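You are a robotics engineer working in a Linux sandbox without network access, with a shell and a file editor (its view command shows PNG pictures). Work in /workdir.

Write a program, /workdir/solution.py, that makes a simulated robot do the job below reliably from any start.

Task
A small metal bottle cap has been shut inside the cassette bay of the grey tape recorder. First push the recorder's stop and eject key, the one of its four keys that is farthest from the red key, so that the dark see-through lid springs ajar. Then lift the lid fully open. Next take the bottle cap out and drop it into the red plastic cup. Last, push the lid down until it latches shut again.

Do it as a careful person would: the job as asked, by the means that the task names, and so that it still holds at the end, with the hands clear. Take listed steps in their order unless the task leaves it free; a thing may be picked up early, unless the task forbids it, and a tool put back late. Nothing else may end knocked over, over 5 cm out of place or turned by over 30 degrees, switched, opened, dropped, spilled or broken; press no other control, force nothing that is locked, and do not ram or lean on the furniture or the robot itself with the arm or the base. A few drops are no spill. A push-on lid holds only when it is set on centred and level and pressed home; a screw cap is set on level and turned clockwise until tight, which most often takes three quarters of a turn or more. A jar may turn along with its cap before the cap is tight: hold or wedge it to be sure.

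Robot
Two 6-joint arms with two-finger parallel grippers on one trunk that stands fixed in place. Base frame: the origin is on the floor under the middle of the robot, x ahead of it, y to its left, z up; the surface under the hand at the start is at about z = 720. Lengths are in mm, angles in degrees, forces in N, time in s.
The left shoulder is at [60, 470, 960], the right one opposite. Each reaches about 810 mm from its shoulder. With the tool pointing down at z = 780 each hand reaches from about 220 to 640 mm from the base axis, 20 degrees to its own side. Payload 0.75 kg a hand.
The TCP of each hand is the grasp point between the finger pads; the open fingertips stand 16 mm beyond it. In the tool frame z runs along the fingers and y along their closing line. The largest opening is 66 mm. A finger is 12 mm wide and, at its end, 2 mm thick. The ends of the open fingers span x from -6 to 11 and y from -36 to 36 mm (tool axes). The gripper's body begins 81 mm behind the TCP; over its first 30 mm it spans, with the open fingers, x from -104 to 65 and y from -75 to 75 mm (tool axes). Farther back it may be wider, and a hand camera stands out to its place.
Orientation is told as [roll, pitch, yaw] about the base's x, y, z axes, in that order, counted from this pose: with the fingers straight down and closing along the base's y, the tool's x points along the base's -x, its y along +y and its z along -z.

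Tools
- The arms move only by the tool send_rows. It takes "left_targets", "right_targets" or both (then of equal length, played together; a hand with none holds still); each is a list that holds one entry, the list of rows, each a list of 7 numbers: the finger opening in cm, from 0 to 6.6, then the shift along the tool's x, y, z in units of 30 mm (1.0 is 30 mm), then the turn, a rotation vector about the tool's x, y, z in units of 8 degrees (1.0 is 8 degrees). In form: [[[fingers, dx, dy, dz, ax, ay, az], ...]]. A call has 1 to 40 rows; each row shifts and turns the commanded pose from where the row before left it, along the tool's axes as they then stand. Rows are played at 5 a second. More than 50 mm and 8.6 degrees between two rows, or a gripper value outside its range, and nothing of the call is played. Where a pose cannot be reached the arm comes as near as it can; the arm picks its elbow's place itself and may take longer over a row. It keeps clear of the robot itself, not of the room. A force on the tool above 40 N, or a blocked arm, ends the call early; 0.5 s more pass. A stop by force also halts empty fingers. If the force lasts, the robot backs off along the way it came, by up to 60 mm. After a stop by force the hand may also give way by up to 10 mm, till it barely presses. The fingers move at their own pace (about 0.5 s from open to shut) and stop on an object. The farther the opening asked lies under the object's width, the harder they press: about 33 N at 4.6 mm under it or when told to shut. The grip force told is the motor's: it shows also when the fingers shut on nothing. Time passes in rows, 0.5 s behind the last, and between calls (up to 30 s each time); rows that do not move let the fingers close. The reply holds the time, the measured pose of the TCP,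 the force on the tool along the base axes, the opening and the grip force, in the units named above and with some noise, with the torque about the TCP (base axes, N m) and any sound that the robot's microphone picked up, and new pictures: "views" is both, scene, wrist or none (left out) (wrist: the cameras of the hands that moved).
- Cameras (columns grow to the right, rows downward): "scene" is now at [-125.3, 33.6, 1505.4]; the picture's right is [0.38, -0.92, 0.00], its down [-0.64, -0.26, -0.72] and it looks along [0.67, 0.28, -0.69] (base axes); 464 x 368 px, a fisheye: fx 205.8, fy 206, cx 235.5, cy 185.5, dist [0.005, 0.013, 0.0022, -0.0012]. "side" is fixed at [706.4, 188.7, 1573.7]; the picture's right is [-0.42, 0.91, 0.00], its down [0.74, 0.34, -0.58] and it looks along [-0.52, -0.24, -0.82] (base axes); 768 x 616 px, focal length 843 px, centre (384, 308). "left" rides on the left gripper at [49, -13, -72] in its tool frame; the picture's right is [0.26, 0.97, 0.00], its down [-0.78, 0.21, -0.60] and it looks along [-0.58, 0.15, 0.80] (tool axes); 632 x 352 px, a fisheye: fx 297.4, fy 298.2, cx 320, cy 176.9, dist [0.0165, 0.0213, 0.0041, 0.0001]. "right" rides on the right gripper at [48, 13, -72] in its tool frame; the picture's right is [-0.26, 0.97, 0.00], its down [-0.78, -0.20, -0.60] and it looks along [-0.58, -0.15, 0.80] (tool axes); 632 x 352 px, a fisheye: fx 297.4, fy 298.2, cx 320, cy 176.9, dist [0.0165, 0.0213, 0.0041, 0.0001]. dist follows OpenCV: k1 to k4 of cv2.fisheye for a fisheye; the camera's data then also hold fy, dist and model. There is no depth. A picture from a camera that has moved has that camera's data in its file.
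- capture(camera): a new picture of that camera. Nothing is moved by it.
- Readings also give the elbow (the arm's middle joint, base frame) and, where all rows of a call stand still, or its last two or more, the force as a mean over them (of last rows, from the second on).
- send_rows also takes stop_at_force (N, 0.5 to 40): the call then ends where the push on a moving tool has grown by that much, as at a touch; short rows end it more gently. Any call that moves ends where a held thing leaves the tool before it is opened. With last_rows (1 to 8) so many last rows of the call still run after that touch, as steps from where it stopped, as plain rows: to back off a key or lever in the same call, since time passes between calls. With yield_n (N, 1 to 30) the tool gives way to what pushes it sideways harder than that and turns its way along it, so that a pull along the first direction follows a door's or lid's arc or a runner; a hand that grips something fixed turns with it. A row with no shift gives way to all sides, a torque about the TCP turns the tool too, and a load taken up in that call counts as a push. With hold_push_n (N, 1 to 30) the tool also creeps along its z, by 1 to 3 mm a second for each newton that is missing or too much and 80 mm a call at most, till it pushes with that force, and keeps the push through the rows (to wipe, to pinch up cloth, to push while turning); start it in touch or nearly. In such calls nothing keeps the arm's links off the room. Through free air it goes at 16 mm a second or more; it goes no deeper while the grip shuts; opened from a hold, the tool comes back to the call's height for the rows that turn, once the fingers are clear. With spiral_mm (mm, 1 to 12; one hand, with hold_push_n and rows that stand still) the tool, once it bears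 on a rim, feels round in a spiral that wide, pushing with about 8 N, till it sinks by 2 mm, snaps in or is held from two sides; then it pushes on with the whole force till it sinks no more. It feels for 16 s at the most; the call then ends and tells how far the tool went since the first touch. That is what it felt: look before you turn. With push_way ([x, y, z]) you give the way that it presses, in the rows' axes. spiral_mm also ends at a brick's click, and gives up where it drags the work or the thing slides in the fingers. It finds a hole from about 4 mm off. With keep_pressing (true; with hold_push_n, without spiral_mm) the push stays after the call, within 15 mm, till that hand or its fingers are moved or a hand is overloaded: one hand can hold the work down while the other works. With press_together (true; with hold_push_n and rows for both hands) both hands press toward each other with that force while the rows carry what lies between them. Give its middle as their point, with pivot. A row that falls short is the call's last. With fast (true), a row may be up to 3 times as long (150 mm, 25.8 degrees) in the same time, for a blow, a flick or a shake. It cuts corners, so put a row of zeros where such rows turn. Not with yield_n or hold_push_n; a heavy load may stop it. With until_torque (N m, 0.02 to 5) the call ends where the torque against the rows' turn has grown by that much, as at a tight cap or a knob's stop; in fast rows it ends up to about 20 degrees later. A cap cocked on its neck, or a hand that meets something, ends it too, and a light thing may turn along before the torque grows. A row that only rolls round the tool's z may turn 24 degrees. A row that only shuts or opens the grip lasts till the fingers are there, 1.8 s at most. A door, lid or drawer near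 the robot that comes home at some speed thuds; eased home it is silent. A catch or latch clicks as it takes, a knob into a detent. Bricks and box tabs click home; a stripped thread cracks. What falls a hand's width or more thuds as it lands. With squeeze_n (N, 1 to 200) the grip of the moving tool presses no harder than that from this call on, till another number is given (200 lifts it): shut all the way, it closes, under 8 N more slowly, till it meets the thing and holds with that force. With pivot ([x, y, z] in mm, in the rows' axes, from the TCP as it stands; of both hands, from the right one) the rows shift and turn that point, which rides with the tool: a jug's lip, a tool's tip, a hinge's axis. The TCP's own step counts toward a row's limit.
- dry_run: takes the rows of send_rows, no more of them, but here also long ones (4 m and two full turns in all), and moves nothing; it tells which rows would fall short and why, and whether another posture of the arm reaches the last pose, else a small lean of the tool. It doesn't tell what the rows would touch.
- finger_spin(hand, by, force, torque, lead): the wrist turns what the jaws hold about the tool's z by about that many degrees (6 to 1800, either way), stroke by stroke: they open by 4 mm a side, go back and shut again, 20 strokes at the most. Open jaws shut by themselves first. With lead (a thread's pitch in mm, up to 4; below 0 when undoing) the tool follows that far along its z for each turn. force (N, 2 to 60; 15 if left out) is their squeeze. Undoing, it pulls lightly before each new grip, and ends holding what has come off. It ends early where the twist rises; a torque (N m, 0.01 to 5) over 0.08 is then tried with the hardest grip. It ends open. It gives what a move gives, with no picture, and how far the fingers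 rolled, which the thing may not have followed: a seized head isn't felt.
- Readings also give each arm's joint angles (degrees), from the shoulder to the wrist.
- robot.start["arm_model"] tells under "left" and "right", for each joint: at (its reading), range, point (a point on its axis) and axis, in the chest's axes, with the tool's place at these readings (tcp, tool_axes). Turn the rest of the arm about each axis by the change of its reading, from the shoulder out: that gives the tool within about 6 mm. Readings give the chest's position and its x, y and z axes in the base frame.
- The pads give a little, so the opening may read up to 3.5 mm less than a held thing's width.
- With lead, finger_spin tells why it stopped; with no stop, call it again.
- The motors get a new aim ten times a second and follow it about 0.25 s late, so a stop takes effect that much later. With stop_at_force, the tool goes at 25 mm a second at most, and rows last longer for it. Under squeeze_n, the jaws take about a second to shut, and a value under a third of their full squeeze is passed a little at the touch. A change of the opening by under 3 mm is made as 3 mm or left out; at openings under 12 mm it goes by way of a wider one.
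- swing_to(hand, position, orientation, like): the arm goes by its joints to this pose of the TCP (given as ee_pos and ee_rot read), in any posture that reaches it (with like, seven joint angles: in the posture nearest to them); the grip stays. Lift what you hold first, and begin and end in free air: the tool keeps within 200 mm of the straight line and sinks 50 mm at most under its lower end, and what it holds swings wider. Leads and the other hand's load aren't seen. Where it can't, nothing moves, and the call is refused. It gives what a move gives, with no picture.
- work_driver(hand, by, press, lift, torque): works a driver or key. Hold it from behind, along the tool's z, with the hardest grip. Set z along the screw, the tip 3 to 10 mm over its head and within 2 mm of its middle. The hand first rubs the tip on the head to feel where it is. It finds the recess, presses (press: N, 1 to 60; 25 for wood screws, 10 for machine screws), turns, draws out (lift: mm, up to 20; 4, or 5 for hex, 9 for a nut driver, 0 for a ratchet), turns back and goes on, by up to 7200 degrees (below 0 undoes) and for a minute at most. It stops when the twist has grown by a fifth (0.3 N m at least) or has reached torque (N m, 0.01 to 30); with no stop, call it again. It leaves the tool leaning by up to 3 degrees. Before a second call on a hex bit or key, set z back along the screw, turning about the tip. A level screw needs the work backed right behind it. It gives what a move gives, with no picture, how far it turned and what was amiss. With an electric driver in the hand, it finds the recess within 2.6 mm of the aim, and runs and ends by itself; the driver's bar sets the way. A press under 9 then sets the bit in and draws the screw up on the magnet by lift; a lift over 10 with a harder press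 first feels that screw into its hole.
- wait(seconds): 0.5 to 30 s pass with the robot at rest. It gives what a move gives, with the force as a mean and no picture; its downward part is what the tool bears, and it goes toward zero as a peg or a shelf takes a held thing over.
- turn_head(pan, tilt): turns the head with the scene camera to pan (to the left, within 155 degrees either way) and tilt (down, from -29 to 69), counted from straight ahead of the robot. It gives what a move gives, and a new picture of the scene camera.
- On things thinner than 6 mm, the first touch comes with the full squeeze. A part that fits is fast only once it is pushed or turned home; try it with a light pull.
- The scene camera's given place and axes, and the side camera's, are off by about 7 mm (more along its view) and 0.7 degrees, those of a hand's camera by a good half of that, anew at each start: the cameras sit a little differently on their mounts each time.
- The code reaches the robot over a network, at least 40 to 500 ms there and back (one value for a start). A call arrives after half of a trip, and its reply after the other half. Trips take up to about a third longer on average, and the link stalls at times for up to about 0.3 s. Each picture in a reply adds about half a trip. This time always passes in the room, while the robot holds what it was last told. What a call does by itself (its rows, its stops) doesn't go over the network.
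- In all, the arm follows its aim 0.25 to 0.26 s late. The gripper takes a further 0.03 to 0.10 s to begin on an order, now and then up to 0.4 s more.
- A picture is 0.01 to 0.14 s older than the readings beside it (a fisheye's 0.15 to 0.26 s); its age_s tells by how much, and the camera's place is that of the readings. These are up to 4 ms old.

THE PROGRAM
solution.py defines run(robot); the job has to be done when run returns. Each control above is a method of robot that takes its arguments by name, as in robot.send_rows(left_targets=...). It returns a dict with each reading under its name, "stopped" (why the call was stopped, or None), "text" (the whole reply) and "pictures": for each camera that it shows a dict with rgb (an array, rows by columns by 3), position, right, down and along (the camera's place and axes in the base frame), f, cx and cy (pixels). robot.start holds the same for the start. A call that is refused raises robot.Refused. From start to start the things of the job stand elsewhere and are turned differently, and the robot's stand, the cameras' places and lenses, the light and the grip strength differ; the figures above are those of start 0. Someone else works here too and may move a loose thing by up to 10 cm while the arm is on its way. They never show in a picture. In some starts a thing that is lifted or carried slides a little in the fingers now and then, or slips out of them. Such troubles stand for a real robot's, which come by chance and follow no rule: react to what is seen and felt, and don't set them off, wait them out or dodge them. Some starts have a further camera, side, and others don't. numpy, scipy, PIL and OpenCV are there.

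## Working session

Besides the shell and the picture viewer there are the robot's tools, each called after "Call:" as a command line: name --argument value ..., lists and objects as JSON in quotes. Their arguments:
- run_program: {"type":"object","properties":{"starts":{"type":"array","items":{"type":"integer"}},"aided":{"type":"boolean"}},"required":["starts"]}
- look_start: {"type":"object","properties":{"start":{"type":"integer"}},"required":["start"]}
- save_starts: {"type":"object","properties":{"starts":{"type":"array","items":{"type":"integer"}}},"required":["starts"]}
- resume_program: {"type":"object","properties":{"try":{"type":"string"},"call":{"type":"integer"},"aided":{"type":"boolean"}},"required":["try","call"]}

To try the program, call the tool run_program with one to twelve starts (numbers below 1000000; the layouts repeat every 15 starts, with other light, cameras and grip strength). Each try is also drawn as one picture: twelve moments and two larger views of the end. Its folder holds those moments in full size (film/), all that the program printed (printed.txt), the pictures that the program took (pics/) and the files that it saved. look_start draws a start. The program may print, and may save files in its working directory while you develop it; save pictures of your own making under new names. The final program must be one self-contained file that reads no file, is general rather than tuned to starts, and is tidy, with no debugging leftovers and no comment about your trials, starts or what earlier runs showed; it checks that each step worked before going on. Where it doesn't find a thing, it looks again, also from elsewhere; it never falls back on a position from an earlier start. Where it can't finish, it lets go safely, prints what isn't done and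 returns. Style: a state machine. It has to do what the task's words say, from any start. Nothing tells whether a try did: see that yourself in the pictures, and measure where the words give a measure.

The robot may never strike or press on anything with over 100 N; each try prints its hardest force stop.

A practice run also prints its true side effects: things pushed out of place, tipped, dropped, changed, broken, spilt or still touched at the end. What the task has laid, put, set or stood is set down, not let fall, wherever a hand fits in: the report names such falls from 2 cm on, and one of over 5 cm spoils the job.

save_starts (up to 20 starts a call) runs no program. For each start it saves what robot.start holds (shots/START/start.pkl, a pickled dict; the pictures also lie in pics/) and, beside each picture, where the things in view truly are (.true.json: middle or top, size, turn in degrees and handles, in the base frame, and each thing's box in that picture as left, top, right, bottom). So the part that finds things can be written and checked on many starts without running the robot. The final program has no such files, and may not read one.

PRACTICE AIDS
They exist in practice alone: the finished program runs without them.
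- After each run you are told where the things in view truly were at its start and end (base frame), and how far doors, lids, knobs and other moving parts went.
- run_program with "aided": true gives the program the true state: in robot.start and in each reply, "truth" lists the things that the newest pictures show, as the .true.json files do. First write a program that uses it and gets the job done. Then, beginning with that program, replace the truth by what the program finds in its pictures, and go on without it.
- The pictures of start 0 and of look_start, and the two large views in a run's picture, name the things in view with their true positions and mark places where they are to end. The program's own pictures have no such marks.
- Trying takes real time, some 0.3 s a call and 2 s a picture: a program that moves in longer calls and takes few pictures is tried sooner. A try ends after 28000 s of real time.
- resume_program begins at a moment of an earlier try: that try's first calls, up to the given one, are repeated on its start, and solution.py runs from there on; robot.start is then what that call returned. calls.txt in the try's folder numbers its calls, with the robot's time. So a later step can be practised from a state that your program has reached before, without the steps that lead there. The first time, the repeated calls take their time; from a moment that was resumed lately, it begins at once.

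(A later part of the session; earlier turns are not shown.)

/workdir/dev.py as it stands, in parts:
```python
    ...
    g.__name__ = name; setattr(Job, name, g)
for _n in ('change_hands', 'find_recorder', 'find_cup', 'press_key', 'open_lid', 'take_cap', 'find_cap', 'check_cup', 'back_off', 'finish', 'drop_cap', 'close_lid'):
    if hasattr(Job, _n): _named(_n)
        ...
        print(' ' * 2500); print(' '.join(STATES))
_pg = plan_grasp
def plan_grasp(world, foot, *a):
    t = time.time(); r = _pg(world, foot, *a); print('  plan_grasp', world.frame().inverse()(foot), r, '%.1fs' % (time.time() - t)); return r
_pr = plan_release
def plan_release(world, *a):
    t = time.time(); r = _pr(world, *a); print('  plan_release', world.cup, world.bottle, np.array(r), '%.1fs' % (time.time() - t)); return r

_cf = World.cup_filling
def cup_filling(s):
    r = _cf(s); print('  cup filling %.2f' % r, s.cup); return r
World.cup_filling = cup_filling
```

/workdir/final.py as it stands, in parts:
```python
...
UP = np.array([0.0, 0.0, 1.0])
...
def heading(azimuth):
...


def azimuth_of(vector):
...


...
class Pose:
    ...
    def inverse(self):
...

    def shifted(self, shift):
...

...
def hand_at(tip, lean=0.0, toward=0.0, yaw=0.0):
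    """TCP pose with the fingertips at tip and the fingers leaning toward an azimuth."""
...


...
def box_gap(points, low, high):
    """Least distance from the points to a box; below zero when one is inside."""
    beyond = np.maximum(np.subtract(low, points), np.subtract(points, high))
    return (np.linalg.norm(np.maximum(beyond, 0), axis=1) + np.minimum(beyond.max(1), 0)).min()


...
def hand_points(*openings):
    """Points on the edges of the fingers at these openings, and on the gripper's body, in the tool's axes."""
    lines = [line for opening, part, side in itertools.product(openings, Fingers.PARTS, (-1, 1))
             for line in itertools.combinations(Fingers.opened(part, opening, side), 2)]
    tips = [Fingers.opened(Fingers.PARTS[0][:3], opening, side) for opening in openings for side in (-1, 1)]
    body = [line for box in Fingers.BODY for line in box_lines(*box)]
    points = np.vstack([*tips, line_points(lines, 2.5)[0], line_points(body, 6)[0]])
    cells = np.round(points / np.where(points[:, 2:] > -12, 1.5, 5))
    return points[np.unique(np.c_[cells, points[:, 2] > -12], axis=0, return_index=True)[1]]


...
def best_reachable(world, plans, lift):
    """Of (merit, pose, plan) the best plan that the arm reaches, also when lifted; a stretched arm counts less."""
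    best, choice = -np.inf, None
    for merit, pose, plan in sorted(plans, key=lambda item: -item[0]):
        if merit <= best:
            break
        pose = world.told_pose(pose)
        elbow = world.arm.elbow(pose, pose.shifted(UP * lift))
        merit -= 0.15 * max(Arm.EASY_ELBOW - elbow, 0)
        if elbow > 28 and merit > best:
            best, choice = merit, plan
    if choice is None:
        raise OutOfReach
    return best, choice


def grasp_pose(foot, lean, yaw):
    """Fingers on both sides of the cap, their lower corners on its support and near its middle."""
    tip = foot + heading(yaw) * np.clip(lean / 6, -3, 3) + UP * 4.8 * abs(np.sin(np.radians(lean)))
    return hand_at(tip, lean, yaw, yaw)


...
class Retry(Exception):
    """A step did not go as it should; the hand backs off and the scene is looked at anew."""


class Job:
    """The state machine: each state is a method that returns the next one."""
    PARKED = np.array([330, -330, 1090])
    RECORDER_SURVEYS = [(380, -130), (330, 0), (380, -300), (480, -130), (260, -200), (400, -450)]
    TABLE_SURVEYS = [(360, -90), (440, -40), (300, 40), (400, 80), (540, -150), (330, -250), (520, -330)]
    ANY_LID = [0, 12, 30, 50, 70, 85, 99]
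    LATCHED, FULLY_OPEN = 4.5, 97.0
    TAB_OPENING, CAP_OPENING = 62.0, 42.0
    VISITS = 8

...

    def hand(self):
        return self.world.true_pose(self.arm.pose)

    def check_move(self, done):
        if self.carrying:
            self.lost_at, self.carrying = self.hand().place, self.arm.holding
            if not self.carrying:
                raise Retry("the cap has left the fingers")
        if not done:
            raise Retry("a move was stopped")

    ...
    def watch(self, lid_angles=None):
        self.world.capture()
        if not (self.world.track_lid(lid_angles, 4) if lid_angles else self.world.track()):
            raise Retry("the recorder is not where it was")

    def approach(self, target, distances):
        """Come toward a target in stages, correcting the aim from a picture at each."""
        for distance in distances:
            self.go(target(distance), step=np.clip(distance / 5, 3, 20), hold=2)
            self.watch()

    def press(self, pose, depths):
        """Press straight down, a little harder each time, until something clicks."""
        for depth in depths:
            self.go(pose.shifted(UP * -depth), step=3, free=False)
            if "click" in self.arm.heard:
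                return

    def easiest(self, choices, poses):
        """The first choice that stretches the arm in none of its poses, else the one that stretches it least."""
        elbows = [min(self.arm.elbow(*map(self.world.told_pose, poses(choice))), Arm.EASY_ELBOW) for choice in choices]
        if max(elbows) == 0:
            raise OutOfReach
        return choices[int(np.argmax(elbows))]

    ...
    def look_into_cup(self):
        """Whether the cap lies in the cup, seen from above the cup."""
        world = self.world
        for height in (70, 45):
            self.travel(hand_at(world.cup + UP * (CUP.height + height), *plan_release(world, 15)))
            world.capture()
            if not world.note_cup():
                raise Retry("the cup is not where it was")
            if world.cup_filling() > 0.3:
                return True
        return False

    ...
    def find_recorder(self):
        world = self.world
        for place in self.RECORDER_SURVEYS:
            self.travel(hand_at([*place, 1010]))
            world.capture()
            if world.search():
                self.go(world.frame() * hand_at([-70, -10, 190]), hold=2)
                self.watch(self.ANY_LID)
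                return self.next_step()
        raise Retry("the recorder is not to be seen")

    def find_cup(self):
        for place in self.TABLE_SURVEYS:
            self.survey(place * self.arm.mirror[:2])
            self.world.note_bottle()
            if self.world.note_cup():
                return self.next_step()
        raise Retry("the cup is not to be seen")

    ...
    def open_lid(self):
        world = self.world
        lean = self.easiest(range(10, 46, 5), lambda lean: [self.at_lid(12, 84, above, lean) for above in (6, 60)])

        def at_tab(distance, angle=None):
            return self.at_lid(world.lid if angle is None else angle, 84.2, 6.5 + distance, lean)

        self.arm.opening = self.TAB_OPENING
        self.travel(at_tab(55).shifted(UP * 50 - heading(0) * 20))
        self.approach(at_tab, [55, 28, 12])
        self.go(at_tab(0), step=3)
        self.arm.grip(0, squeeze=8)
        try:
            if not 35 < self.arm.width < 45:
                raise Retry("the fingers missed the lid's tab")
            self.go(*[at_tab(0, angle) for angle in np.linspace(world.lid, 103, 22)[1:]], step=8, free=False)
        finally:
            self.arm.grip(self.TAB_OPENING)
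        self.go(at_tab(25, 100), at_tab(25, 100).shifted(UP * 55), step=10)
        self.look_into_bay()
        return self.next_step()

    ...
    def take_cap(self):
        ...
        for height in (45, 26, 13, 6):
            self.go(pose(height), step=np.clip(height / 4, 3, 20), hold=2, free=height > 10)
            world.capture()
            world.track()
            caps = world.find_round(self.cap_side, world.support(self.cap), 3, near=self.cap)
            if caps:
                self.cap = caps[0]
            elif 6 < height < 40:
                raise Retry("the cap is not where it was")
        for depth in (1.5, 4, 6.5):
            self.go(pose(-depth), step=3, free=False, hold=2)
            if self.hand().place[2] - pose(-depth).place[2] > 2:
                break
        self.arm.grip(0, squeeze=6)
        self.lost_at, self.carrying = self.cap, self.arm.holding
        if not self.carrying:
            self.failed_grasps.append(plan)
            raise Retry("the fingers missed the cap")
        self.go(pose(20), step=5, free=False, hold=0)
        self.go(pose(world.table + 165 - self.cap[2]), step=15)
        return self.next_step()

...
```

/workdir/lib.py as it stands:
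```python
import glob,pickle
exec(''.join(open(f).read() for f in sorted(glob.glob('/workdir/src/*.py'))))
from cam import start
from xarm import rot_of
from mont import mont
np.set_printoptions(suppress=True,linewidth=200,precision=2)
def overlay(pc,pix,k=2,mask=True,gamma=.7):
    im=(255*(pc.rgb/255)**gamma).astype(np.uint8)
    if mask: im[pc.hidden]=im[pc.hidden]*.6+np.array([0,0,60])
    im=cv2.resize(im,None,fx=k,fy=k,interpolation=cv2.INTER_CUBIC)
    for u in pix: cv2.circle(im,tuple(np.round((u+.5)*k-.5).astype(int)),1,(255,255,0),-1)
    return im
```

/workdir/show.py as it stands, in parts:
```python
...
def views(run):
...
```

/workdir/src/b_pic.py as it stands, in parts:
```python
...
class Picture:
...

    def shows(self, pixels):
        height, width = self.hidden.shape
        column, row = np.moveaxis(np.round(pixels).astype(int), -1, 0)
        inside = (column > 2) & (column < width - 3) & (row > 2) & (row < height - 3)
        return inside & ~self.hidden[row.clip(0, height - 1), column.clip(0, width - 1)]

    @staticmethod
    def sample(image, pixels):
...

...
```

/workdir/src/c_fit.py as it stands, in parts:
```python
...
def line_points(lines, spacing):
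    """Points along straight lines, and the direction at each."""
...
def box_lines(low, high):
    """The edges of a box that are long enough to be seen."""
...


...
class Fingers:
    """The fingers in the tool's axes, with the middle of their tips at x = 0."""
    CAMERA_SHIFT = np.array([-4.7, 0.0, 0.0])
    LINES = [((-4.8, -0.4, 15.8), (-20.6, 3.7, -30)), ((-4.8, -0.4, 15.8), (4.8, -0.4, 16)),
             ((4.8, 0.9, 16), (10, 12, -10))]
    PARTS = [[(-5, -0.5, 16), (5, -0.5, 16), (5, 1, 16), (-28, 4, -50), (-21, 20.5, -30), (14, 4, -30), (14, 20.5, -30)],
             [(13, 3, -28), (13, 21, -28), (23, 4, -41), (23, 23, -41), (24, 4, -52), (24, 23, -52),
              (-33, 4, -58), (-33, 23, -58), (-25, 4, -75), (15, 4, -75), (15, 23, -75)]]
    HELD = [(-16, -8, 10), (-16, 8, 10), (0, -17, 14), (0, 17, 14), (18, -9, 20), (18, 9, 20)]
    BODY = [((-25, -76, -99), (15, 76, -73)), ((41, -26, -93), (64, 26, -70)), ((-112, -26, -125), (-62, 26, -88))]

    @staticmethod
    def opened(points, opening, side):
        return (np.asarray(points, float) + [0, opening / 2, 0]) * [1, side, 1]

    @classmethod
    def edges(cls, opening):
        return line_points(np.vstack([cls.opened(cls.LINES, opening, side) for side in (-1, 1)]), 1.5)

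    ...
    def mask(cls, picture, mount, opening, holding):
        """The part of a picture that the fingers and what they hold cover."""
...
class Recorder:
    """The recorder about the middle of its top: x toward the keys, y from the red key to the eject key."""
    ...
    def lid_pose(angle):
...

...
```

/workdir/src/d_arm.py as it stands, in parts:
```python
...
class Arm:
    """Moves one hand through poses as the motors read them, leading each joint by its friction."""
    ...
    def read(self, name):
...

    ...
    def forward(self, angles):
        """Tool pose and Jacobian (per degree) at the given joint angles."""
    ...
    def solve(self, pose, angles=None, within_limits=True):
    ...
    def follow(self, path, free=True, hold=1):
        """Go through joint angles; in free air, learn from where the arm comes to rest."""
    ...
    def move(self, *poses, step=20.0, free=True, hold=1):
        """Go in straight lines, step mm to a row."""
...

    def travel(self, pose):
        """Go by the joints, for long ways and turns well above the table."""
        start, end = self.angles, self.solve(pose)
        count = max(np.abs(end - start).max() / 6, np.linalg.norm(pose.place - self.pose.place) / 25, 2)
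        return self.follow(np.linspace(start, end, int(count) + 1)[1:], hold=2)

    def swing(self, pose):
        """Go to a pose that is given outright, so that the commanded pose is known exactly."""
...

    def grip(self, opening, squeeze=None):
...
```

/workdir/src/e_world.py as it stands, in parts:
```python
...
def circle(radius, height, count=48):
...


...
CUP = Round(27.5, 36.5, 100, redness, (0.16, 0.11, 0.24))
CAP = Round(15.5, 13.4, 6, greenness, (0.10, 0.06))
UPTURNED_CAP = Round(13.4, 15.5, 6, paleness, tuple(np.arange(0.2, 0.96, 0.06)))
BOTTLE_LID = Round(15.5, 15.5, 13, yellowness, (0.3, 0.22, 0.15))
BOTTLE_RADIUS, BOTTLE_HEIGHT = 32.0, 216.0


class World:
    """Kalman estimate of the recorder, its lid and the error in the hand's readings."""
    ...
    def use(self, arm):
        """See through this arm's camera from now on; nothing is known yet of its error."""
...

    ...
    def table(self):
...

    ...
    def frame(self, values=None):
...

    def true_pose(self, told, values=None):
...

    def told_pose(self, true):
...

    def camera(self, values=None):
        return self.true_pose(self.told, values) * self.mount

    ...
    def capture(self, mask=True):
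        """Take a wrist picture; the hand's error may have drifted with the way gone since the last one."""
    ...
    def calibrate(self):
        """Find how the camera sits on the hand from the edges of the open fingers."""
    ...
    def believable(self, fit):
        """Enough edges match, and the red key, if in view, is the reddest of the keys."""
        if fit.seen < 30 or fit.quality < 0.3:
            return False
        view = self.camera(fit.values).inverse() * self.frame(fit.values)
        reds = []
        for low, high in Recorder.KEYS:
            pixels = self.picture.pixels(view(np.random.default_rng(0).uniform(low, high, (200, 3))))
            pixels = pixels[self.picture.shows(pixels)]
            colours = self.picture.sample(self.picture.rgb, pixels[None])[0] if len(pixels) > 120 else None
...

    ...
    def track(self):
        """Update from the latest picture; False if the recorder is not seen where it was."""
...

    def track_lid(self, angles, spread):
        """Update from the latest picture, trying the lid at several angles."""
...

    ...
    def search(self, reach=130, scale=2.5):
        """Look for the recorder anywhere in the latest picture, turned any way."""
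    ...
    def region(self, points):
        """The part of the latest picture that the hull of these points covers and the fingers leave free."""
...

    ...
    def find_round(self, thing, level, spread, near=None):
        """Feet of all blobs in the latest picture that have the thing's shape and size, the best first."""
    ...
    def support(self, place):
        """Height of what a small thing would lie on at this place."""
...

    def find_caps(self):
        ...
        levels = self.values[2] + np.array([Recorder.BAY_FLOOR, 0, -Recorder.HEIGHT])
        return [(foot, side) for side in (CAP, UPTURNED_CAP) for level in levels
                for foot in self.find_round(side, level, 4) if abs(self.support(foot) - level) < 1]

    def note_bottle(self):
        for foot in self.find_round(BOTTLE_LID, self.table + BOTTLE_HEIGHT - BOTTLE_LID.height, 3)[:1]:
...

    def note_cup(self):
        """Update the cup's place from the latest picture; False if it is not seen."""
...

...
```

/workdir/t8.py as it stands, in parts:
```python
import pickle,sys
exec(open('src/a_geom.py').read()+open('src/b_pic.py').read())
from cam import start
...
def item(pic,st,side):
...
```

```bash
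cd /workdir && cp -r src src_v1 && python3 - <<'E'
import re
def sub(f,a,b,n=1):
    s=open(f).read(); assert s.count(a)>=1,(f,a); open(f,'w').write(s.replace(a,b) if n==0 else s.replace(a,b,n))
sub('src/b_pic.py','''    def shows(self, pixels):
        height, width = self.hidden.shape
        column, row = np.moveaxis(np.round(pixels).astype(int), -1, 0)
        inside = (column > 2) & (column < width - 3) & (row > 2) & (row < height - 3)
        return inside & ~self.hidden[row.clip(0, height - 1), column.clip(0, width - 1)]
''','''    def shows(self, pixels, hidden=None):
        hidden = self.hidden if hidden is None else hidden
        height, width = hidden.shape
        column, row = np.moveaxis(np.round(pixels).astype(int), -1, 0)
        inside = (column > 2) & (column < width - 3) & (row > 2) & (row < height - 3)
        return inside & ~hidden[row.clip(0, height - 1), column.clip(0, width - 1)]
''')
sub('src/c_fit.py','''    BODY = [((-25, -76, -99), (15, 76, -73)), ((41, -26, -93), (64, 26, -70)), ((-112, -26, -125), (-62, 26, -88))]
''','''    BODY = [((-25, -76, -99), (15, 76, -73)), ((41, -26, -93), (64, 26, -70)), ((-112, -26, -125), (-62, 26, -88)),
            ((-35, -35, -230), (35, 35, -99))]
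''')
sub('src/d_arm.py','''    def travel(self, pose):
        """Go by the joints, for long ways and turns well above the table."""
        start, end = self.angles, self.solve(pose)
        count = max(np.abs(end - start).max() / 6, np.linalg.norm(pose.place - self.pose.place) / 25, 2)
        return self.follow(np.linspace(start, end, int(count) + 1)[1:], hold=2)
''','''    def joint_path(self, *poses):
        """Joint angles that run evenly from pose to pose, for long ways and turns."""
        path = [self.angles]
        for last, pose in zip((self.pose,) + poses, poses):
            end = self.solve(pose)
            count = max(np.abs(end - path[-1]).max() / 6, np.linalg.norm(pose.place - last.place) / 25, 1)
            path.extend(np.linspace(path[-1], end, int(count) + 1)[1:])
        return path[1:]
''')
sub('src/e_world.py','fit.quality < 0.3:','fit.quality < 0.42:')
sub('src/e_world.py','''    def camera(self, values=None):''','''    def hand(self):
        return self.true_pose(self.arm.pose)

    def camera(self, values=None):''')
sub('src/e_world.py','''    def note_bottle(self):''','''    def find_cap_again(self, foot, side):
        """The cap's foot from the latest picture, near where it was; None if it is not there."""
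        height = np.zeros(len(self.values))
        height[[2, 7]] = 1, -1
        spread = 1.5 + np.sqrt(height @ self.covariance @ height)
        return next(iter(self.find_round(side, self.support(foot), spread, near=foot)), None)

    def sight(self):
        """A function that tells what share of some points the camera would show from a pose of the hand."""
        covered = Fingers.mask(self.picture, self.mount, self.arm.width, self.arm.holding)

        def share(hand, points):
            return self.picture.shows(self.picture.pixels((hand * self.mount).inverse()(points)), covered).mean()

        return share

    def clutter(self, foot):
        """A function that tells how far points lie from the black and the white things around a cap on the table."""
        picture, view = self.picture, self.camera().inverse()
        smooth, cap = cv2.GaussianBlur(picture.rgb, (0, 0), 1), self.region(foot + CAP.hull * 1.3)
        ground = np.percentile(smooth.max(-1)[self.region(foot + circle(45, 0)) & ~cap], 65)
        odd = (smooth.max(-1) < 0.4 * ground) | (smooth.min(-1) > max(1.3 * ground, 170))
        odd = cv2.morphologyEx(np.uint8(odd & ~cap & ~picture.hidden), cv2.MORPH_OPEN, np.ones((3, 3)))
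        distance = cv2.distanceTransform(1 - odd, cv2.DIST_L2, 3) - cv2.distanceTransform(odd, cv2.DIST_L2, 3)

        def gap(points):
            points = view(points[points[:, 2] < foot[2] + CLUTTER_HEIGHT])
            pixels = picture.pixels(points)
            gaps = picture.sample(distance, pixels[None])[0] * np.linalg.norm(points, axis=1) / picture.focal[0]
            return gaps[picture.shows(pixels)].min(initial=np.inf)

        return gap

    def note_bottle(self):''')
sub('src/e_world.py','''BOTTLE_RADIUS, BOTTLE_HEIGHT = 32.0, 216.0
''','''BOTTLE_RADIUS, BOTTLE_HEIGHT = 32.0, 216.0
CLUTTER_HEIGHT = 30.0
''')
sub('src/e_world.py','''        return [(foot, side) for side in (CAP, UPTURNED_CAP) for level in levels
                for foot in self.find_round(side, level, 4) if abs(self.support(foot) - level) < 1]''','''        return [(np.r_[foot[:2], level], side) for side in (CAP, UPTURNED_CAP) for level in levels
                for foot in self.find_round(side, level, 3) if abs(self.support(foot) - level) < 1]''')
E
cat > src/f_plan.py <<'E'


# ---------------------------------------------------------------- room for the hand

def box_gap(points, low, high):
    """Least distance from the points to a box; below zero when one is inside."""
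    beyond = np.maximum(np.subtract(low, points), np.subtract(points, high))
    return (np.linalg.norm(np.maximum(beyond, 0), axis=1) + np.minimum(beyond.max(1), 0)).min(initial=np.inf)


def cone_gap(points, foot, foot_radius, top_radius, height):
    up = points[:, 2] - foot[2]
    out = np.linalg.norm((points - foot)[:, :2], axis=1) - np.interp(up, (0, height), (foot_radius, top_radius))
    return box_gap(np.c_[out, up], (-2 * top_radius, -height), (0, height))


def hand_points(*openings):
    """Points on the edges of the fingers at these openings, and on the gripper's body, in the tool's axes."""
    lines = [line for opening, part, side in itertools.product(openings, Fingers.PARTS, (-1, 1))
             for line in itertools.combinations(Fingers.opened(part, opening, side), 2)]
    tips = [Fingers.opened(Fingers.PARTS[0][:3], opening, side) for opening in openings for side in (-1, 1)]
    body = [line for box in Fingers.BODY for line in box_lines(*box)]
    points = np.vstack([*tips, line_points(lines, 2.5)[0], line_points(body, 6)[0]])
    cells = np.round(points / np.where(points[:, 2:] > -12, 1.5, 5))
    return points[np.unique(np.c_[cells, points[:, 2] > -12], axis=0, return_index=True)[1]]


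def tall_gap(world, points):
    """Least distance from the points to the things that stand up: the lid, the cup and the bottle."""
    on_lid = (world.frame() * Recorder.lid_pose(world.lid)).inverse()(points)
    cones = [(world.cup, CUP.foot_radius + 3, CUP.top_radius + 3, CUP.height),
             (world.bottle, BOTTLE_RADIUS + 5, BOTTLE_RADIUS + 5, BOTTLE_HEIGHT)]
    return min([box_gap(on_lid, *box) for box in (Recorder.PLATE, Recorder.TAB)]
               + [cone_gap(points, *cone) for cone in cones if cone[0] is not None])


def air_gap(world, points):
    """Least distance from the points to the tall things and to the height that the low ones stay under."""
    return min(tall_gap(world, points), points[:, 2].min() - world.table - 65)


def case_gap(world, points):
    """Least distance from the points to the recorder's case and bay; the keys get a wider berth."""
    points = world.frame().inverse()(points)
    points = points[points[:, 2] < 25]
    return min([box_gap(points, *box) - 4 for box in Recorder.KEYS] + [box_gap(points, *box) for box in Recorder.SOLIDS])


# ---------------------------------------------------------------- planning

def easiest(world, choices, poses):
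    """The first choice that stretches the arm in none of its poses, else the one that stretches it least."""
    elbows = [min(world.arm.elbow(*map(world.told_pose, poses(choice))), Arm.EASY_ELBOW) for choice in choices]
    if max(elbows) == 0:
        raise OutOfReach
    return choices[int(np.argmax(elbows))]


def best_reachable(world, plans, lift):
    """Of (merit, pose, plan) the best plan that the arm reaches, also when lifted; a stretched arm counts less."""
    best, choice = -np.inf, None
    for merit, pose, plan in sorted(plans, key=lambda item: -item[0]):
        if merit <= best:
            break
        pose = world.told_pose(pose)
        elbow = world.arm.elbow(pose, pose.shifted(UP * lift))
        merit -= 0.15 * max(Arm.EASY_ELBOW - elbow, 0)
        if elbow > 28 and merit > best:
            best, choice = merit, plan
    if choice is None:
        raise OutOfReach
    return choice


def raised(world, pose, height):
    """The pose at least this high above the table, drawn in as far as the arm's reach asks."""
    lift, inward = world.table + height - pose.place[2], -heading(world.arm.toward(pose.place))
    if lift <= 0:
        return pose
    return easiest(world, [pose.shifted(UP * lift + inward * pull) for pull in range(0, 180, 15)], lambda pose: [pose])


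def plan_route(world, goal):
    """Joint angles that lead to the goal by the lowest way that keeps clear of the things on the table."""
    arm, start, points, routes = world.arm, world.hand(), hand_points(66), []
    enough = min(18, air_gap(world, start(points)) - 3, air_gap(world, goal(points)) - 3)
    for height in (0, 170, 210, 250, 300):
        poses = [raised(world, start, height), raised(world, goal, height), goal]
        path = arm.joint_path(*map(world.told_pose, poses))
        routes.append((min(air_gap(world, world.true_pose(arm.forward(angles)[0])(points)) for angles in path), path))
        if routes[-1][0] > enough:
            break
    return max(routes, key=lambda route: route[0])[1]


def postures(world, tip):
    """Poses with the fingertips at a place, leaning away from the shoulder, and the effort of getting into each."""
    toward, now = world.arm.toward(tip), world.hand()
    spin = (azimuth_of(now.axes[:, 1]) - world.arm.toward(now.place) + 90) % 360 - 180
    for lean, turned in itertools.product(range(10, 66, 5), range(-160, 161, 20)):
        yield hand_at(tip, lean, toward, toward + turned), 0.02 * abs(lean - 30) + 0.005 * abs(turned - spin)


def plan_view(world, place, height, radius):
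    """A pose with the camera above a place, or as near to that as the arm comes, that shows the area around it."""
    area = place + np.vstack([circle(radius * share, 0, 12) for share in (0.2, 0.6, 1)])
    share, inward, plans = world.sight(), -heading(world.arm.toward(place)), []
    for (pose, effort), pull in itertools.product(postures(world, place), (0, 0.1, 0.2, 0.35, 0.5, 0.8)):
        pose = pose.shifted(place + (UP + inward * pull) * height - (pose * world.mount).place)
        plans.append((10 * share(pose, area) - 8 * pull - effort, pose, pose))
    points = hand_points(66)
    plans = sorted(plans, key=lambda item: -item[0])[:600]
    return best_reachable(world, [plan for plan in plans if air_gap(world, plan[1](points)) > 15], 0)


def plan_release(world):
    """A pose with the fingertips just over the cup, room around the hand and the cup's rim in view."""
    rim, share, points, plans = world.cup + circle(CUP.top_radius, CUP.height), world.sight(), hand_points(50), []
    for pose, effort in postures(world, world.cup + UP * (CUP.height + 15)):
        room = air_gap(world, pose(points[points[:, 2] < -20]))
        seen = min(share(pose.shifted(UP * lift), rim) for lift in (20, 55))
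        if room > 6:
            plans.append((min(room, 22) / 2 + 10 * min(seen, 0.7) - effort, pose, pose))
    return best_reachable(world, plans, 55)


def grasp_pose(foot, lean, yaw):
    """Fingers on both sides of the cap, their lower corners on its support and near its middle."""
    tip = foot + heading(yaw) * np.clip(lean / 6, -3, 3) + UP * 4.8 * abs(np.sin(np.radians(lean)))
    return hand_at(tip, lean, yaw, yaw)


def plan_grasp(world, foot, opening, misses):
    """The way to pinch the cap at its rim with the most room around the hand, unlike those that missed: lean, yaw."""
    points, plans = hand_points(opening, 30), []
    clutter = world.clutter(foot) if foot[2] < world.table + 10 else lambda points: np.inf
    for lean, yaw in itertools.product(range(-35, 41, 5), range(-180, 180, 5)):
        pose = grasp_pose(foot, lean, yaw)
        room, hand = 6, pose(points)
        for lift in (0, 20, 45, 80):
            if room > -1.5:
                moved = hand + UP * lift
                room = min(room, tall_gap(world, moved) / 2 - 2, case_gap(world, moved[moved[:, 2] > foot[2] + 3]))
        if room > -1.5:
            room = min(room, max(clutter(hand), -4) / 2 + 1)
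            trust = np.prod([1 - 0.3 * np.exp(-(np.hypot(lean - miss[0], yaw - miss[1]) / 25) ** 2) for miss in misses])
            plans.append(((room + 2) * trust - 0.04 * abs(lean - 25), pose, (lean, yaw)))
    return best_reachable(world, plans, 80)
E
cat > src/g_job.py <<'E'


# ---------------------------------------------------------------- the job

class Retry(Exception):
    """A step did not go as it should; the hand backs off and the scene is looked at anew."""


class Job:
    """The state machine: each state is a method that returns the next one."""
    PARKED = np.array([330, -330, 1090])
    RECORDER_SURVEYS = [(380, -130), (330, 0), (380, -300), (480, -130), (260, -200), (400, -450)]
    TABLE_SURVEYS = [(390, 80), (540, 60), (350, -110), (600, -150), (430, -330), (700, 60)]
    ANY_LID = [0, 12, 30, 50, 70, 85, 99]
    LATCHED, FULLY_OPEN = 4.5, 97.0
    TAB_OPENING, CAP_OPENING = 62.0, 42.0
    VISITS = 8

    def __init__(self, robot):
        self.robot, self.arm, self.idle = robot, Arm(robot, "left"), Arm(robot, "right")
        self.world = World(robot, self.arm)
        self.cap = self.cap_side = self.taken_at = None
        self.carrying = self.cap_out = self.cap_in_cup = self.cap_given_up = False
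        self.misses, self.decoys, self.tried_hands = [], [], set()

    # ---- moves and looks that the states share

    def check_move(self, done):
        if self.carrying:
            self.cap, self.carrying = self.world.hand().place, self.arm.holding
            if not self.carrying:
                raise Retry("the cap has left the fingers")
        if not done:
            raise Retry("a move was stopped")

    def go(self, *poses, **options):
        self.check_move(self.arm.move(*map(self.world.told_pose, poses), **options))

    def travel(self, pose):
        self.check_move(self.arm.follow(plan_route(self.world, pose), hold=2))

    def rise(self, height):
        """Lift the hand to a height above the table, straight up until it is clear of the recorder."""
        hand = self.world.hand()
        clear = hand.shifted(UP * max(self.world.table + 110 - hand.place[2], 5))
        self.go(clear, raised(self.world, clear, height), step=12, free=False)

    def watch(self, lid_angles=None):
        self.world.capture()
        if not (self.world.track_lid(lid_angles, 4) if lid_angles else self.world.track()):
            raise Retry("the recorder is not where it was")

    def approach(self, target, distances):
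        """Come toward a target in stages, correcting the aim from a picture at each."""
        for distance in distances:
            self.go(target(distance), step=np.clip(distance / 5, 3, 20), hold=2)
            self.watch()

    def press(self, pose, depths):
        """Press straight down, a little harder each time, until something clicks."""
        for depth in depths:
            self.go(pose.shifted(UP * -depth), step=3, free=False)
            if "click" in self.arm.heard:
                return

    def look_down(self, place, height=430, radius=170):
        """Take a picture of the table around a place."""
        self.travel(plan_view(self.world, np.r_[place[:2], self.world.table], height, radius))
        self.world.capture()
        self.world.track()
        self.world.note_bottle()

    def look_into_bay(self):
        self.travel(self.world.frame() * hand_at([20, -25, 130], 15, 100, 110))
        self.watch(self.ANY_LID)

    def look_into_cup(self):
        """Whether the cap lies in the cup."""
        for height in (250, 290):
            self.look_down(self.world.cup, height, 55)
            if not self.world.note_cup():
                raise Retry("the cup is not where it was")
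            if self.world.cup_filling() > 0.3:
                return True
        return False

    def spot_cap(self):
        for foot, side in self.world.find_caps():
            if all(np.linalg.norm(foot - decoy) > 25 for decoy in self.decoys):
                self.cap, self.cap_side = foot, side
                return True
        return False

    def at_lid(self, angle, radius, above, lean):
        point = Recorder.lid_pose(angle)([radius, 0, above])
        return self.world.frame() * hand_at(point, max(lean, 10 + 0.45 * angle))

    def next_step(self):
        world = self.world
        if self.cap_in_cup or self.cap_given_up:
            step = self.close_lid if world.lid > self.LATCHED else self.finish
        elif world.cup is None:
            return self.find_cup
        elif self.carrying:
            return self.drop_cap
        elif world.lid > self.FULLY_OPEN or self.cap_out:
            return self.find_cap
        else:
            step = self.open_lid if world.lid > self.LATCHED else self.press_key
        return step if self.arm.side == "right" else self.change_hands

    def other_hand_or_give_up(self):
        self.tried_hands.add(self.arm.side)
        self.cap_given_up = self.idle.side in self.tried_hands
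        return self.next_step() if self.cap_given_up else self.change_hands

    # ---- states

    def change_hands(self):
        self.arm.opening = 66
        self.travel(hand_at(self.PARKED * self.arm.mirror))
        self.arm, self.idle = self.idle, self.arm
        self.world.use(self.arm)
        for place in self.RECORDER_SURVEYS:
            self.arm.swing(hand_at([*place, 1030] * self.arm.mirror))
            self.arm.grip(66)
            if self.world.calibrate():
                break
        return self.find_recorder if self.arm.side == "right" else self.next_step()

    def find_recorder(self):
        world = self.world
        for place in self.RECORDER_SURVEYS:
            self.travel(hand_at([*place, 1010]))
            world.capture()
            if world.search():
                self.go(world.frame() * hand_at([-70, -10, 190]), hold=2)
                self.watch(self.ANY_LID)
                return self.next_step()
        raise Retry("the recorder is not to be seen")

    def find_cup(self):
        for place in self.TABLE_SURVEYS:
            self.look_down(place * self.arm.mirror[:2])
            if self.world.note_cup():
                return self.next_step()
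        raise Retry("the cup is not to be seen")

    def press_key(self):
        world = self.world
        self.travel(world.frame() * hand_at([-40, 10, 150], 10, 30, 15))
        self.watch()
        toward = self.arm.toward(world.frame()(Recorder.EJECT_KEY)) + 10

        def pose(distance, lean):
            tip = world.frame()(Recorder.EJECT_KEY) + UP * (2 + distance)
            return hand_at(tip + heading(toward) * (4 - 0.5 * max(distance - 15, 0)), lean, toward, toward)

        lean = easiest(world, range(24, 49, 4), lambda lean: [pose(-10, lean), pose(15, lean)])
        self.approach(lambda distance: pose(distance, lean), [75])
        self.arm.grip(0)
        self.approach(lambda distance: pose(distance, lean), [40, 15])
        self.press(pose(0, lean), (5, 9, 13, 17))
        self.go(pose(15, lean), pose(75, lean), step=10)
        self.arm.opening = self.TAB_OPENING
        self.go(world.frame() * hand_at([-10, 0, 130], 10), hold=2)
        self.watch([0, 12])
        return self.next_step()

    def open_lid(self):
        world = self.world
        lean = easiest(world, range(10, 46, 5), lambda lean: [self.at_lid(12, 84, above, lean) for above in (6, 60)])

        def at_tab(distance, angle=None):
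            return self.at_lid(world.lid if angle is None else angle, 84.2, 6.5 + distance, lean)

        self.arm.opening = self.TAB_OPENING
        self.travel(at_tab(55).shifted(UP * 50 - heading(0) * 20))
        self.approach(at_tab, [55, 28, 12])
        self.go(at_tab(0), step=3)
        self.arm.grip(0, squeeze=8)
        try:
            if not 35 < self.arm.width < 45:
                raise Retry("the fingers missed the lid's tab")
            self.go(*[at_tab(0, angle) for angle in np.linspace(world.lid, 103, 22)[1:]], step=8, free=False)
        finally:
            self.arm.grip(self.TAB_OPENING)
        self.go(at_tab(25, 100), at_tab(25, 100).shifted(UP * 55), step=10)
        self.look_into_bay()
        return self.next_step()

    def find_cap(self):
        """Look for the cap where it should be, then where it was last, in the cup and all over the table."""
        world = self.world
        self.arm.opening = 66
        if self.arm.side == "right" and not self.cap_out:
            self.look_into_bay()
            if self.spot_cap():
                return self.inspect_cap
        if self.cap is not None:
            self.look_down(self.cap, 350, 130)
            if self.spot_cap():
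                return self.inspect_cap
            if self.look_into_cup():
                self.cap_in_cup = True
                return self.next_step()
            if self.spot_cap():
                return self.inspect_cap
        for place in self.TABLE_SURVEYS:
            self.look_down(place * self.arm.mirror[:2])
            if self.spot_cap():
                return self.inspect_cap
        return self.other_hand_or_give_up()

    def inspect_cap(self):
        """Make sure of a cap outside the bay from close by, and see what lies around it."""
        world = self.world
        self.cap_out = abs(world.support(self.cap) - world.values[2] - Recorder.BAY_FLOOR) > 1
        if self.cap_out:
            self.look_down(self.cap, 260, 70)
            near = [cap for cap in world.find_caps() if np.linalg.norm(cap[0] - self.cap) < 50]
            if not near:
                self.decoys.append(self.cap)
                self.cap_out = False
                return self.find_cap
            self.cap, self.cap_side = near[0]
        return self.take_cap

    def take_cap(self):
        world = self.world
        try:
            plan = plan_grasp(world, self.cap, self.CAP_OPENING,
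                              [plan for foot, plan in self.misses if np.linalg.norm(foot - self.cap) < 12])
        except OutOfReach:
            return self.other_hand_or_give_up()
        self.misses.append((self.cap, plan))

        def pose(height):
            return grasp_pose(self.cap, *plan).shifted(UP * height - heading(self.arm.toward(self.cap)))

        self.arm.opening = self.CAP_OPENING
        self.travel(raised(world, pose(80), 170))
        self.go(pose(80), hold=0)
        for height in (45, 26, 13, 6):
            self.go(pose(height), step=np.clip(height / 4, 3, 20), hold=2, free=height > 10)
            world.capture()
            world.track()
            foot = world.find_cap_again(self.cap, self.cap_side)
            if foot is not None:
                self.cap = foot
            elif 6 < height < 40:
                raise Retry("the cap is not where it was")
        for depth in (1.5, 4, 6.5, 9):
            self.go(pose(-depth), step=3, free=False, hold=2)
            if world.hand().place[2] - pose(-depth).place[2] > 2:
                break
        self.arm.grip(0, squeeze=6)
        if not 24 < self.arm.width < 31:
            self.arm.grip(self.CAP_OPENING)
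            raise Retry("the fingers missed the cap")
        self.carrying, self.taken_at = True, pose(0)
        self.go(pose(20), step=5, free=False, hold=0)
        self.misses.pop()
        self.tried_hands.clear()
        self.go(pose(80), step=15, hold=0)
        return self.next_step()

    def drop_cap(self):
        world = self.world
        release = plan_release(world)
        self.travel(release.shifted(UP * 55))
        for height in (20, 0):
            aim = world.cup
            world.capture()
            if not world.note_cup():
                raise Retry("the cup is not where it was")
            if np.linalg.norm(world.cup - aim) > 35:
                return self.drop_cap
            release = release.shifted(world.cup - aim)
            self.go(release.shifted(UP * height), step=8, hold=2)
        self.arm.grip(50)
        self.carrying = False
        self.arm.opening = 66
        self.go(release.shifted(UP * 55), step=10)
        return self.check_cup

    def check_cup(self):
        self.cap_in_cup = self.look_into_cup()
        return self.next_step()

    def close_lid(self):
        world = self.world
        self.arm.opening = 66
        self.travel(world.frame() * hand_at([-70, -10, 190]))
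        self.watch(self.ANY_LID)
        lean = easiest(world, range(10, 46, 5), lambda lean: [self.at_lid(0, 68, above, lean) for above in (0, 60)])
        self.arm.opening = 0
        behind = self.at_lid(world.lid, 68, 30, lean)
        self.go(behind.shifted(UP * 70), behind, step=12)
        self.go(*[self.at_lid(angle, 68, 4, lean) for angle in np.linspace(world.lid, 12, 20)], step=8, free=False)
        self.press(self.at_lid(0, 68, 4, lean), (0, 5, 10, 15, 20, 26))
        self.go(self.at_lid(0, 68, 60, lean), step=10)
        self.arm.opening = 66
        self.go(world.frame() * hand_at([-10, 0, 130], 10), hold=3)
        self.watch([0, 12, 30])
        return self.next_step()

    def back_off(self):
        if not self.carrying:
            self.arm.grip(max(self.arm.opening, 30))
        self.rise(260)
        self.arm.swing(self.arm.pose)
        if self.carrying:
            return self.next_step()
        self.arm.opening = 66
        return self.find_recorder if self.arm.side == "right" else self.next_step()

    def give_up(self):
        """Set a held cap down where it was taken, and open the fingers."""
        if self.carrying:
            self.travel(raised(self.world, self.taken_at.shifted(UP * 80), 170))
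            self.go(self.taken_at.shifted(UP * 80), self.taken_at.shifted(UP * 5), step=8, free=False)
            self.carrying = False
        self.arm.grip(max(self.arm.opening, self.CAP_OPENING))
        return self.finish

    def finish(self):
        self.rise(260)
        return None

    def run(self):
        state, visits = self.change_hands, Counter()
        while state:
            visits[state] += 1
            ending = visits[self.give_up] > 0
            if visits[state] > self.VISITS and not ending:
                state = self.give_up
                continue
            try:
                state = state()
            except (Retry, OutOfReach, self.robot.Refused) as trouble:
                print(f"{state.__name__}: {str(trouble) or 'out of reach'}")
                state = None if ending else self.back_off
        left = [text for text, done in (("the cap is not in the cup", self.cap_in_cup),
                                        ("the lid is not latched", self.world.lid <= self.LATCHED)) if not done]
        print("Not done: " + " and ".join(left) + "." if left else "Done: the cap is in the cup and the lid is latched.")


def run(robot):
    Job(robot).run()
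E
python3 - <<'E'
s=open('/workdir/dev.py').read()
s=s[:s.index('_pg = plan_grasp')].replace("'take_cap',","'take_cap', 'inspect_cap', 'give_up',")
s+='''_pg = plan_grasp
def plan_grasp(world, foot, *a):
    t = time.time(); r = _pg(world, foot, *a); print('  plan_grasp', world.frame().inverse()(foot), r, '%.1fs' % (time.time() - t)); return r
def _desc(world, p):
    return 'lean %.0f turned %.0f' % (np.degrees(np.arccos(-p.axes[2, 2])), (azimuth_of(p.axes[:, 1]) - world.arm.toward(p.place) + 90) % 360 - 180)
_pr = plan_release
def plan_release(world, *a):
    t = time.time(); r = _pr(world, *a); print('  plan_release', world.cup, world.bottle, _desc(world, r), '%.1fs' % (time.time() - t)); return r
_pv = plan_view
def plan_view(world, place, *a):
    t = time.time(); r = _pv(world, place, *a); print('  plan_view', place, a, _desc(world, r), 'eye', (r * world.mount).place - place, '%.1fs' % (time.time() - t)); return r
_cf = World.cup_filling
def cup_filling(s):
    r = _cf(s); print('  cup filling %.2f' % r, s.cup); return r
World.cup_filling = cup_filling
_fc = World.find_caps
def find_caps(s):
    r = _fc(s); print('  caps', [(f, 'up' if k is CAP else 'down') for f, k in r]); return r
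World.find_caps = find_caps
'''
open('/workdir/dev.py','w').write(s)
E
sh build.sh dev
cat > t28.py <<'E'
from show import *
import time
def desc(world, p):
    return 'lean %.0f turned %.0f' % (np.degrees(np.arccos(-p.axes[2, 2])), (azimuth_of(p.axes[:, 1]) - world.arm.toward(p.place) + 90) % 360 - 180)
for run in ('015_start10','015_start3','015_start12','015_start11'):
    for e,W in views(run):
        if W.lid>97 and W.cup is not None: break
    W.arm.reply=e['r'] if 'right_ee_pos' in e['r'] else W.arm.reply
    print(run,W.cup,W.bottle)
    t=time.time(); print(plan_grasp(W,W.frame()([18,0,-18]),42,[]),time.time()-t)
    for place,h,r in ((W.cup,250,55),(np.array([390,80,W.table]),430,170),(np.array([700,60,W.table]),430,170)):
        t=time.time(); p=plan_view(W,place,h,r); print(desc(W,p),(p*W.mount).place-place,W.sight()(p,place+circle(r*.7,0)),time.time()-t)
    W.arm.reply=dict(W.arm.reply,right_gripper_width=29); W.arm.opening=0
    t=time.time(); p=plan_release(W); print('release',desc(W,p),W.sight()(p.shifted(UP*20),W.cup+circle(36,100)),time.time()-t)
    t=time.time(); print(len(plan_route(W,p.shifted(UP*55))),time.time()-t)
E
python3 t28.py
```

```text
015_start10 [377.42  84.1  717.97] [325.57 199.29 717.97]
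(25, 135) 3.4465079307556152
lean 40 turned -100 [  0.   0. 250.] 1.0 0.6402873992919922
lean 35 turned -163 [-22.13 -36.87 430.  ] 0.9166666666666666 0.6579513549804688
lean 50 turned -150 [-165.6  -137.12  430.  ] 0.9166666666666666 0.6428210735321045
release lean 30 turned -78 0.5625 0.23592758178710938
17 0.03303384780883789
015_start3 [440.29 143.32 718.3 ] [369.46 206.7  718.3 ]
(35, 125) 3.2615787982940674
lean 40 turned -164 [-26.35 -42.49 250.  ] 1.0 0.4887688159942627
lean 35 turned -163 [-22.13 -36.87 430.  ] 0.875 0.46737098693847656
lean 50 turned -166 [-165.6  -137.12  430.  ] 1.0 0.4265878200531006
release lean 50 turned -28 0.625 0.15326333045959473
15 0.02213263511657715
015_start12 [423.4   89.64 718.56] [368.53 175.11 718.56]
(25, 135) 2.3868136405944824
lean 30 turned -162 [  0.   0. 250.] 1.0 0.43804216384887695
lean 30 turned -162 [-22.13 -36.87 430.  ] 1.0 0.5118298530578613
lean 50 turned -150 [-165.63 -137.09  430.  ] 0.9375 0.48502111434936523
release lean 35 turned -55 0.625 0.1522371768951416
20 0.024890422821044922
015_start11 [377.99  66.52 720.41] [296.09 155.21 720.41]
(25, 135) 2.8817288875579834
lean 35 turned -98 [  0.   0. 250.] 1.0 0.5848772525787354
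lean 30 turned -162 [-22.13 -36.87 430.  ] 0.9375 0.5554964542388916
lean 45 turned -165 [-165.63 -137.09  430.  ] 1.0 0.5325653553009033
release lean 30 turned -56 0.6458333333333334 0.16380953788757324
18 0.023834228515625
```

```bash
cd /workdir && cat > t29.py <<'E'
from show import *
for run in ('015_start3','014_start1','015_start12'):
    for e,W in views(run):
        if W.lid>97 and W.cup is not None: break
    print(run,W.values)
    foot=W.frame()([18,0,-18]); pts=hand_points(42,30)
    for lean,yaw in ((20,140),(25,135),(25,140),(30,130),(30,135),(35,125),(35,130)):
        pose=grasp_pose(foot,lean,yaw); h=pose(pts); tp=W.told_pose(pose)
        print(lean,yaw,'tall %.1f case %.1f'%(min(tall_gap(W,h+UP*l) for l in (0,20,45,80)),case_gap(W,h[h[:,2]>foot[2]+3])),'elbow %.0f %.0f'%(W.arm.elbow(tp),W.arm.elbow(tp.shifted(UP*80))))
    W.arm.reply=dict(W.arm.reply,right_gripper_width=29); W.arm.opening=0
    share=W.sight(); tip=W.cup+UP*115; tw=W.arm.toward(tip); pts=hand_points(50); pts=pts[pts[:,2]<-20]
    for lean in (25,35,45,55):
        print(lean,' | '.join('%d: %.2f %.0f e%.0f'%(t,min(share(hand_at(tip+UP*l,lean,tw,tw+t),W.cup+circle(36.5,100)) for l in (20,55)),air_gap(W,hand_at(tip,lean,tw,tw+t)(pts)),W.arm.elbow(W.told_pose(hand_at(tip+UP*55,lean,tw,tw+t)))) for t in (0,40,60,80,100,120,140,160)))
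E
python3 t29.py
```

```text
015_start3 [ 493.08 -133.66  770.37    0.55  101.15    1.23   -6.75    0.61   -0.21   -2.09    1.49]
20 140 tall 7.8 case 0.9 elbow 0 34
25 135 tall 8.4 case 1.0 elbow 0 36
25 140 tall 13.9 case 0.3 elbow 0 29
30 130 tall 8.0 case 1.1 elbow 42 41
30 135 tall 13.8 case 0.4 elbow 0 33
35 125 tall 6.1 case 1.3 elbow 47 46
35 130 tall 12.5 case 0.2 elbow 0 39
25 0: 0.50 1 e0 | 40: 0.50 9 e0 | 60: 0.46 4 e0 | 80: 0.48 5 e0 | 100: 0.50 14 e0 | 120: 0.50 1 e0 | 140: 0.44 -4 e0 | 160: 0.38 -3 e0
35 0: 0.52 16 e0 | 40: 0.50 13 e0 | 60: 0.44 10 e0 | 80: 0.44 10 e0 | 100: 0.50 23 e0 | 120: 0.48 9 e0 | 140: 0.40 7 e0 | 160: 0.35 10 e0
45 0: 0.42 22 e43 | 40: 0.46 19 e43 | 60: 0.46 18 e43 | 80: 0.40 23 e43 | 100: 0.46 22 e43 | 120: 0.44 19 e43 | 140: 0.44 20 e43 | 160: 0.38 23 e43
55 0: 0.25 27 e59 | 40: 0.38 18 e59 | 60: 0.46 16 e59 | 80: 0.38 16 e59 | 100: 0.46 15 e59 | 120: 0.46 13 e59 | 140: 0.40 14 e59 | 160: 0.25 17 e59
014_start1 [ 483.48 -188.82  771.91    0.41  100.5    -7.49   -8.44   -1.66   -2.89   -4.8     2.01]
20 140 tall 7.1 case 0.9 elbow 53 50
25 135 tall 7.6 case 1.0 elbow 53 51
25 140 tall 13.2 case 0.3 elbow 49 47
30 130 tall 7.3 case 1.1 elbow 54 53
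30 135 tall 13.1 case 0.3 elbow 49 48
35 125 tall 5.5 case 1.2 elbow 57 56
35 130 tall 12.0 case 0.2 elbow 51 51
25 0: 0.48 45 e77 | 40: 0.50 39 e77 | 60: 0.46 37 e77 | 80: 0.48 36 e77 | 100: 0.52 35 e77 | 120: 0.48 35 e77 | 140: 0.44 35 e77 | 160: 0.40 37 e77
35 0: 0.52 40 e89 | 40: 0.52 32 e89 | 60: 0.46 30 e89 | 80: 0.44 29 e89 | 100: 0.50 28 e89 | 120: 0.48 27 e89 | 140: 0.40 28 e89 | 160: 0.38 31 e89
45 0: 0.40 34 e98 | 40: 0.46 25 e98 | 60: 0.48 23 e98 | 80: 0.42 23 e98 | 100: 0.48 22 e98 | 120: 0.46 20 e98 | 140: 0.44 21 e98 | 160: 0.38 24 e0
55 0: 0.25 28 e106 | 40: 0.35 18 e106 | 60: 0.52 16 e106 | 80: 0.40 16 e106 | 100: 0.48 15 e106 | 120: 0.44 13 e106 | 140: 0.42 14 e106 | 160: 0.29 17 e106
015_start12 [ 493.23 -171.35  770.63    0.74  100.02    1.76    0.44    0.2    -0.99    0.62    3.12]
20 140 tall 6.1 case 1.0 elbow 58 55
25 135 tall 6.6 case 1.0 elbow 58 56
25 140 tall 12.2 case 0.3 elbow 54 52
30 130 tall 6.3 case 1.1 elbow 59 58
30 135 tall 12.1 case 0.4 elbow 55 54
35 125 tall 4.6 case 1.4 elbow 62 61
35 130 tall 11.0 case 0.2 elbow 57 56
25 0: 0.58 24 e42 | 40: 0.58 16 e42 | 60: 0.56 15 e42 | 80: 0.58 15 e42 | 100: 0.52 24 e42 | 120: 0.50 11 e42 | 140: 0.48 12 e42 | 160: 0.42 15 e42
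35 0: 0.56 33 e61 | 40: 0.56 24 e61 | 60: 0.54 24 e61 | 80: 0.58 29 e61 | 100: 0.52 28 e61 | 120: 0.48 24 e61 | 140: 0.44 25 e61 | 160: 0.40 31 e61
45 0: 0.46 34 e74 | 40: 0.50 25 e74 | 60: 0.54 23 e74 | 80: 0.52 23 e74 | 100: 0.50 22 e74 | 120: 0.48 20 e74 | 140: 0.42 21 e74 | 160: 0.40 24 e74
55 0: 0.33 28 e83 | 40: 0.40 18 e83 | 60: 0.56 16 e83 | 80: 0.48 16 e83 | 100: 0.48 15 e83 | 120: 0.48 13 e83 | 140: 0.42 14 e83 | 160: 0.35 17 e83
```

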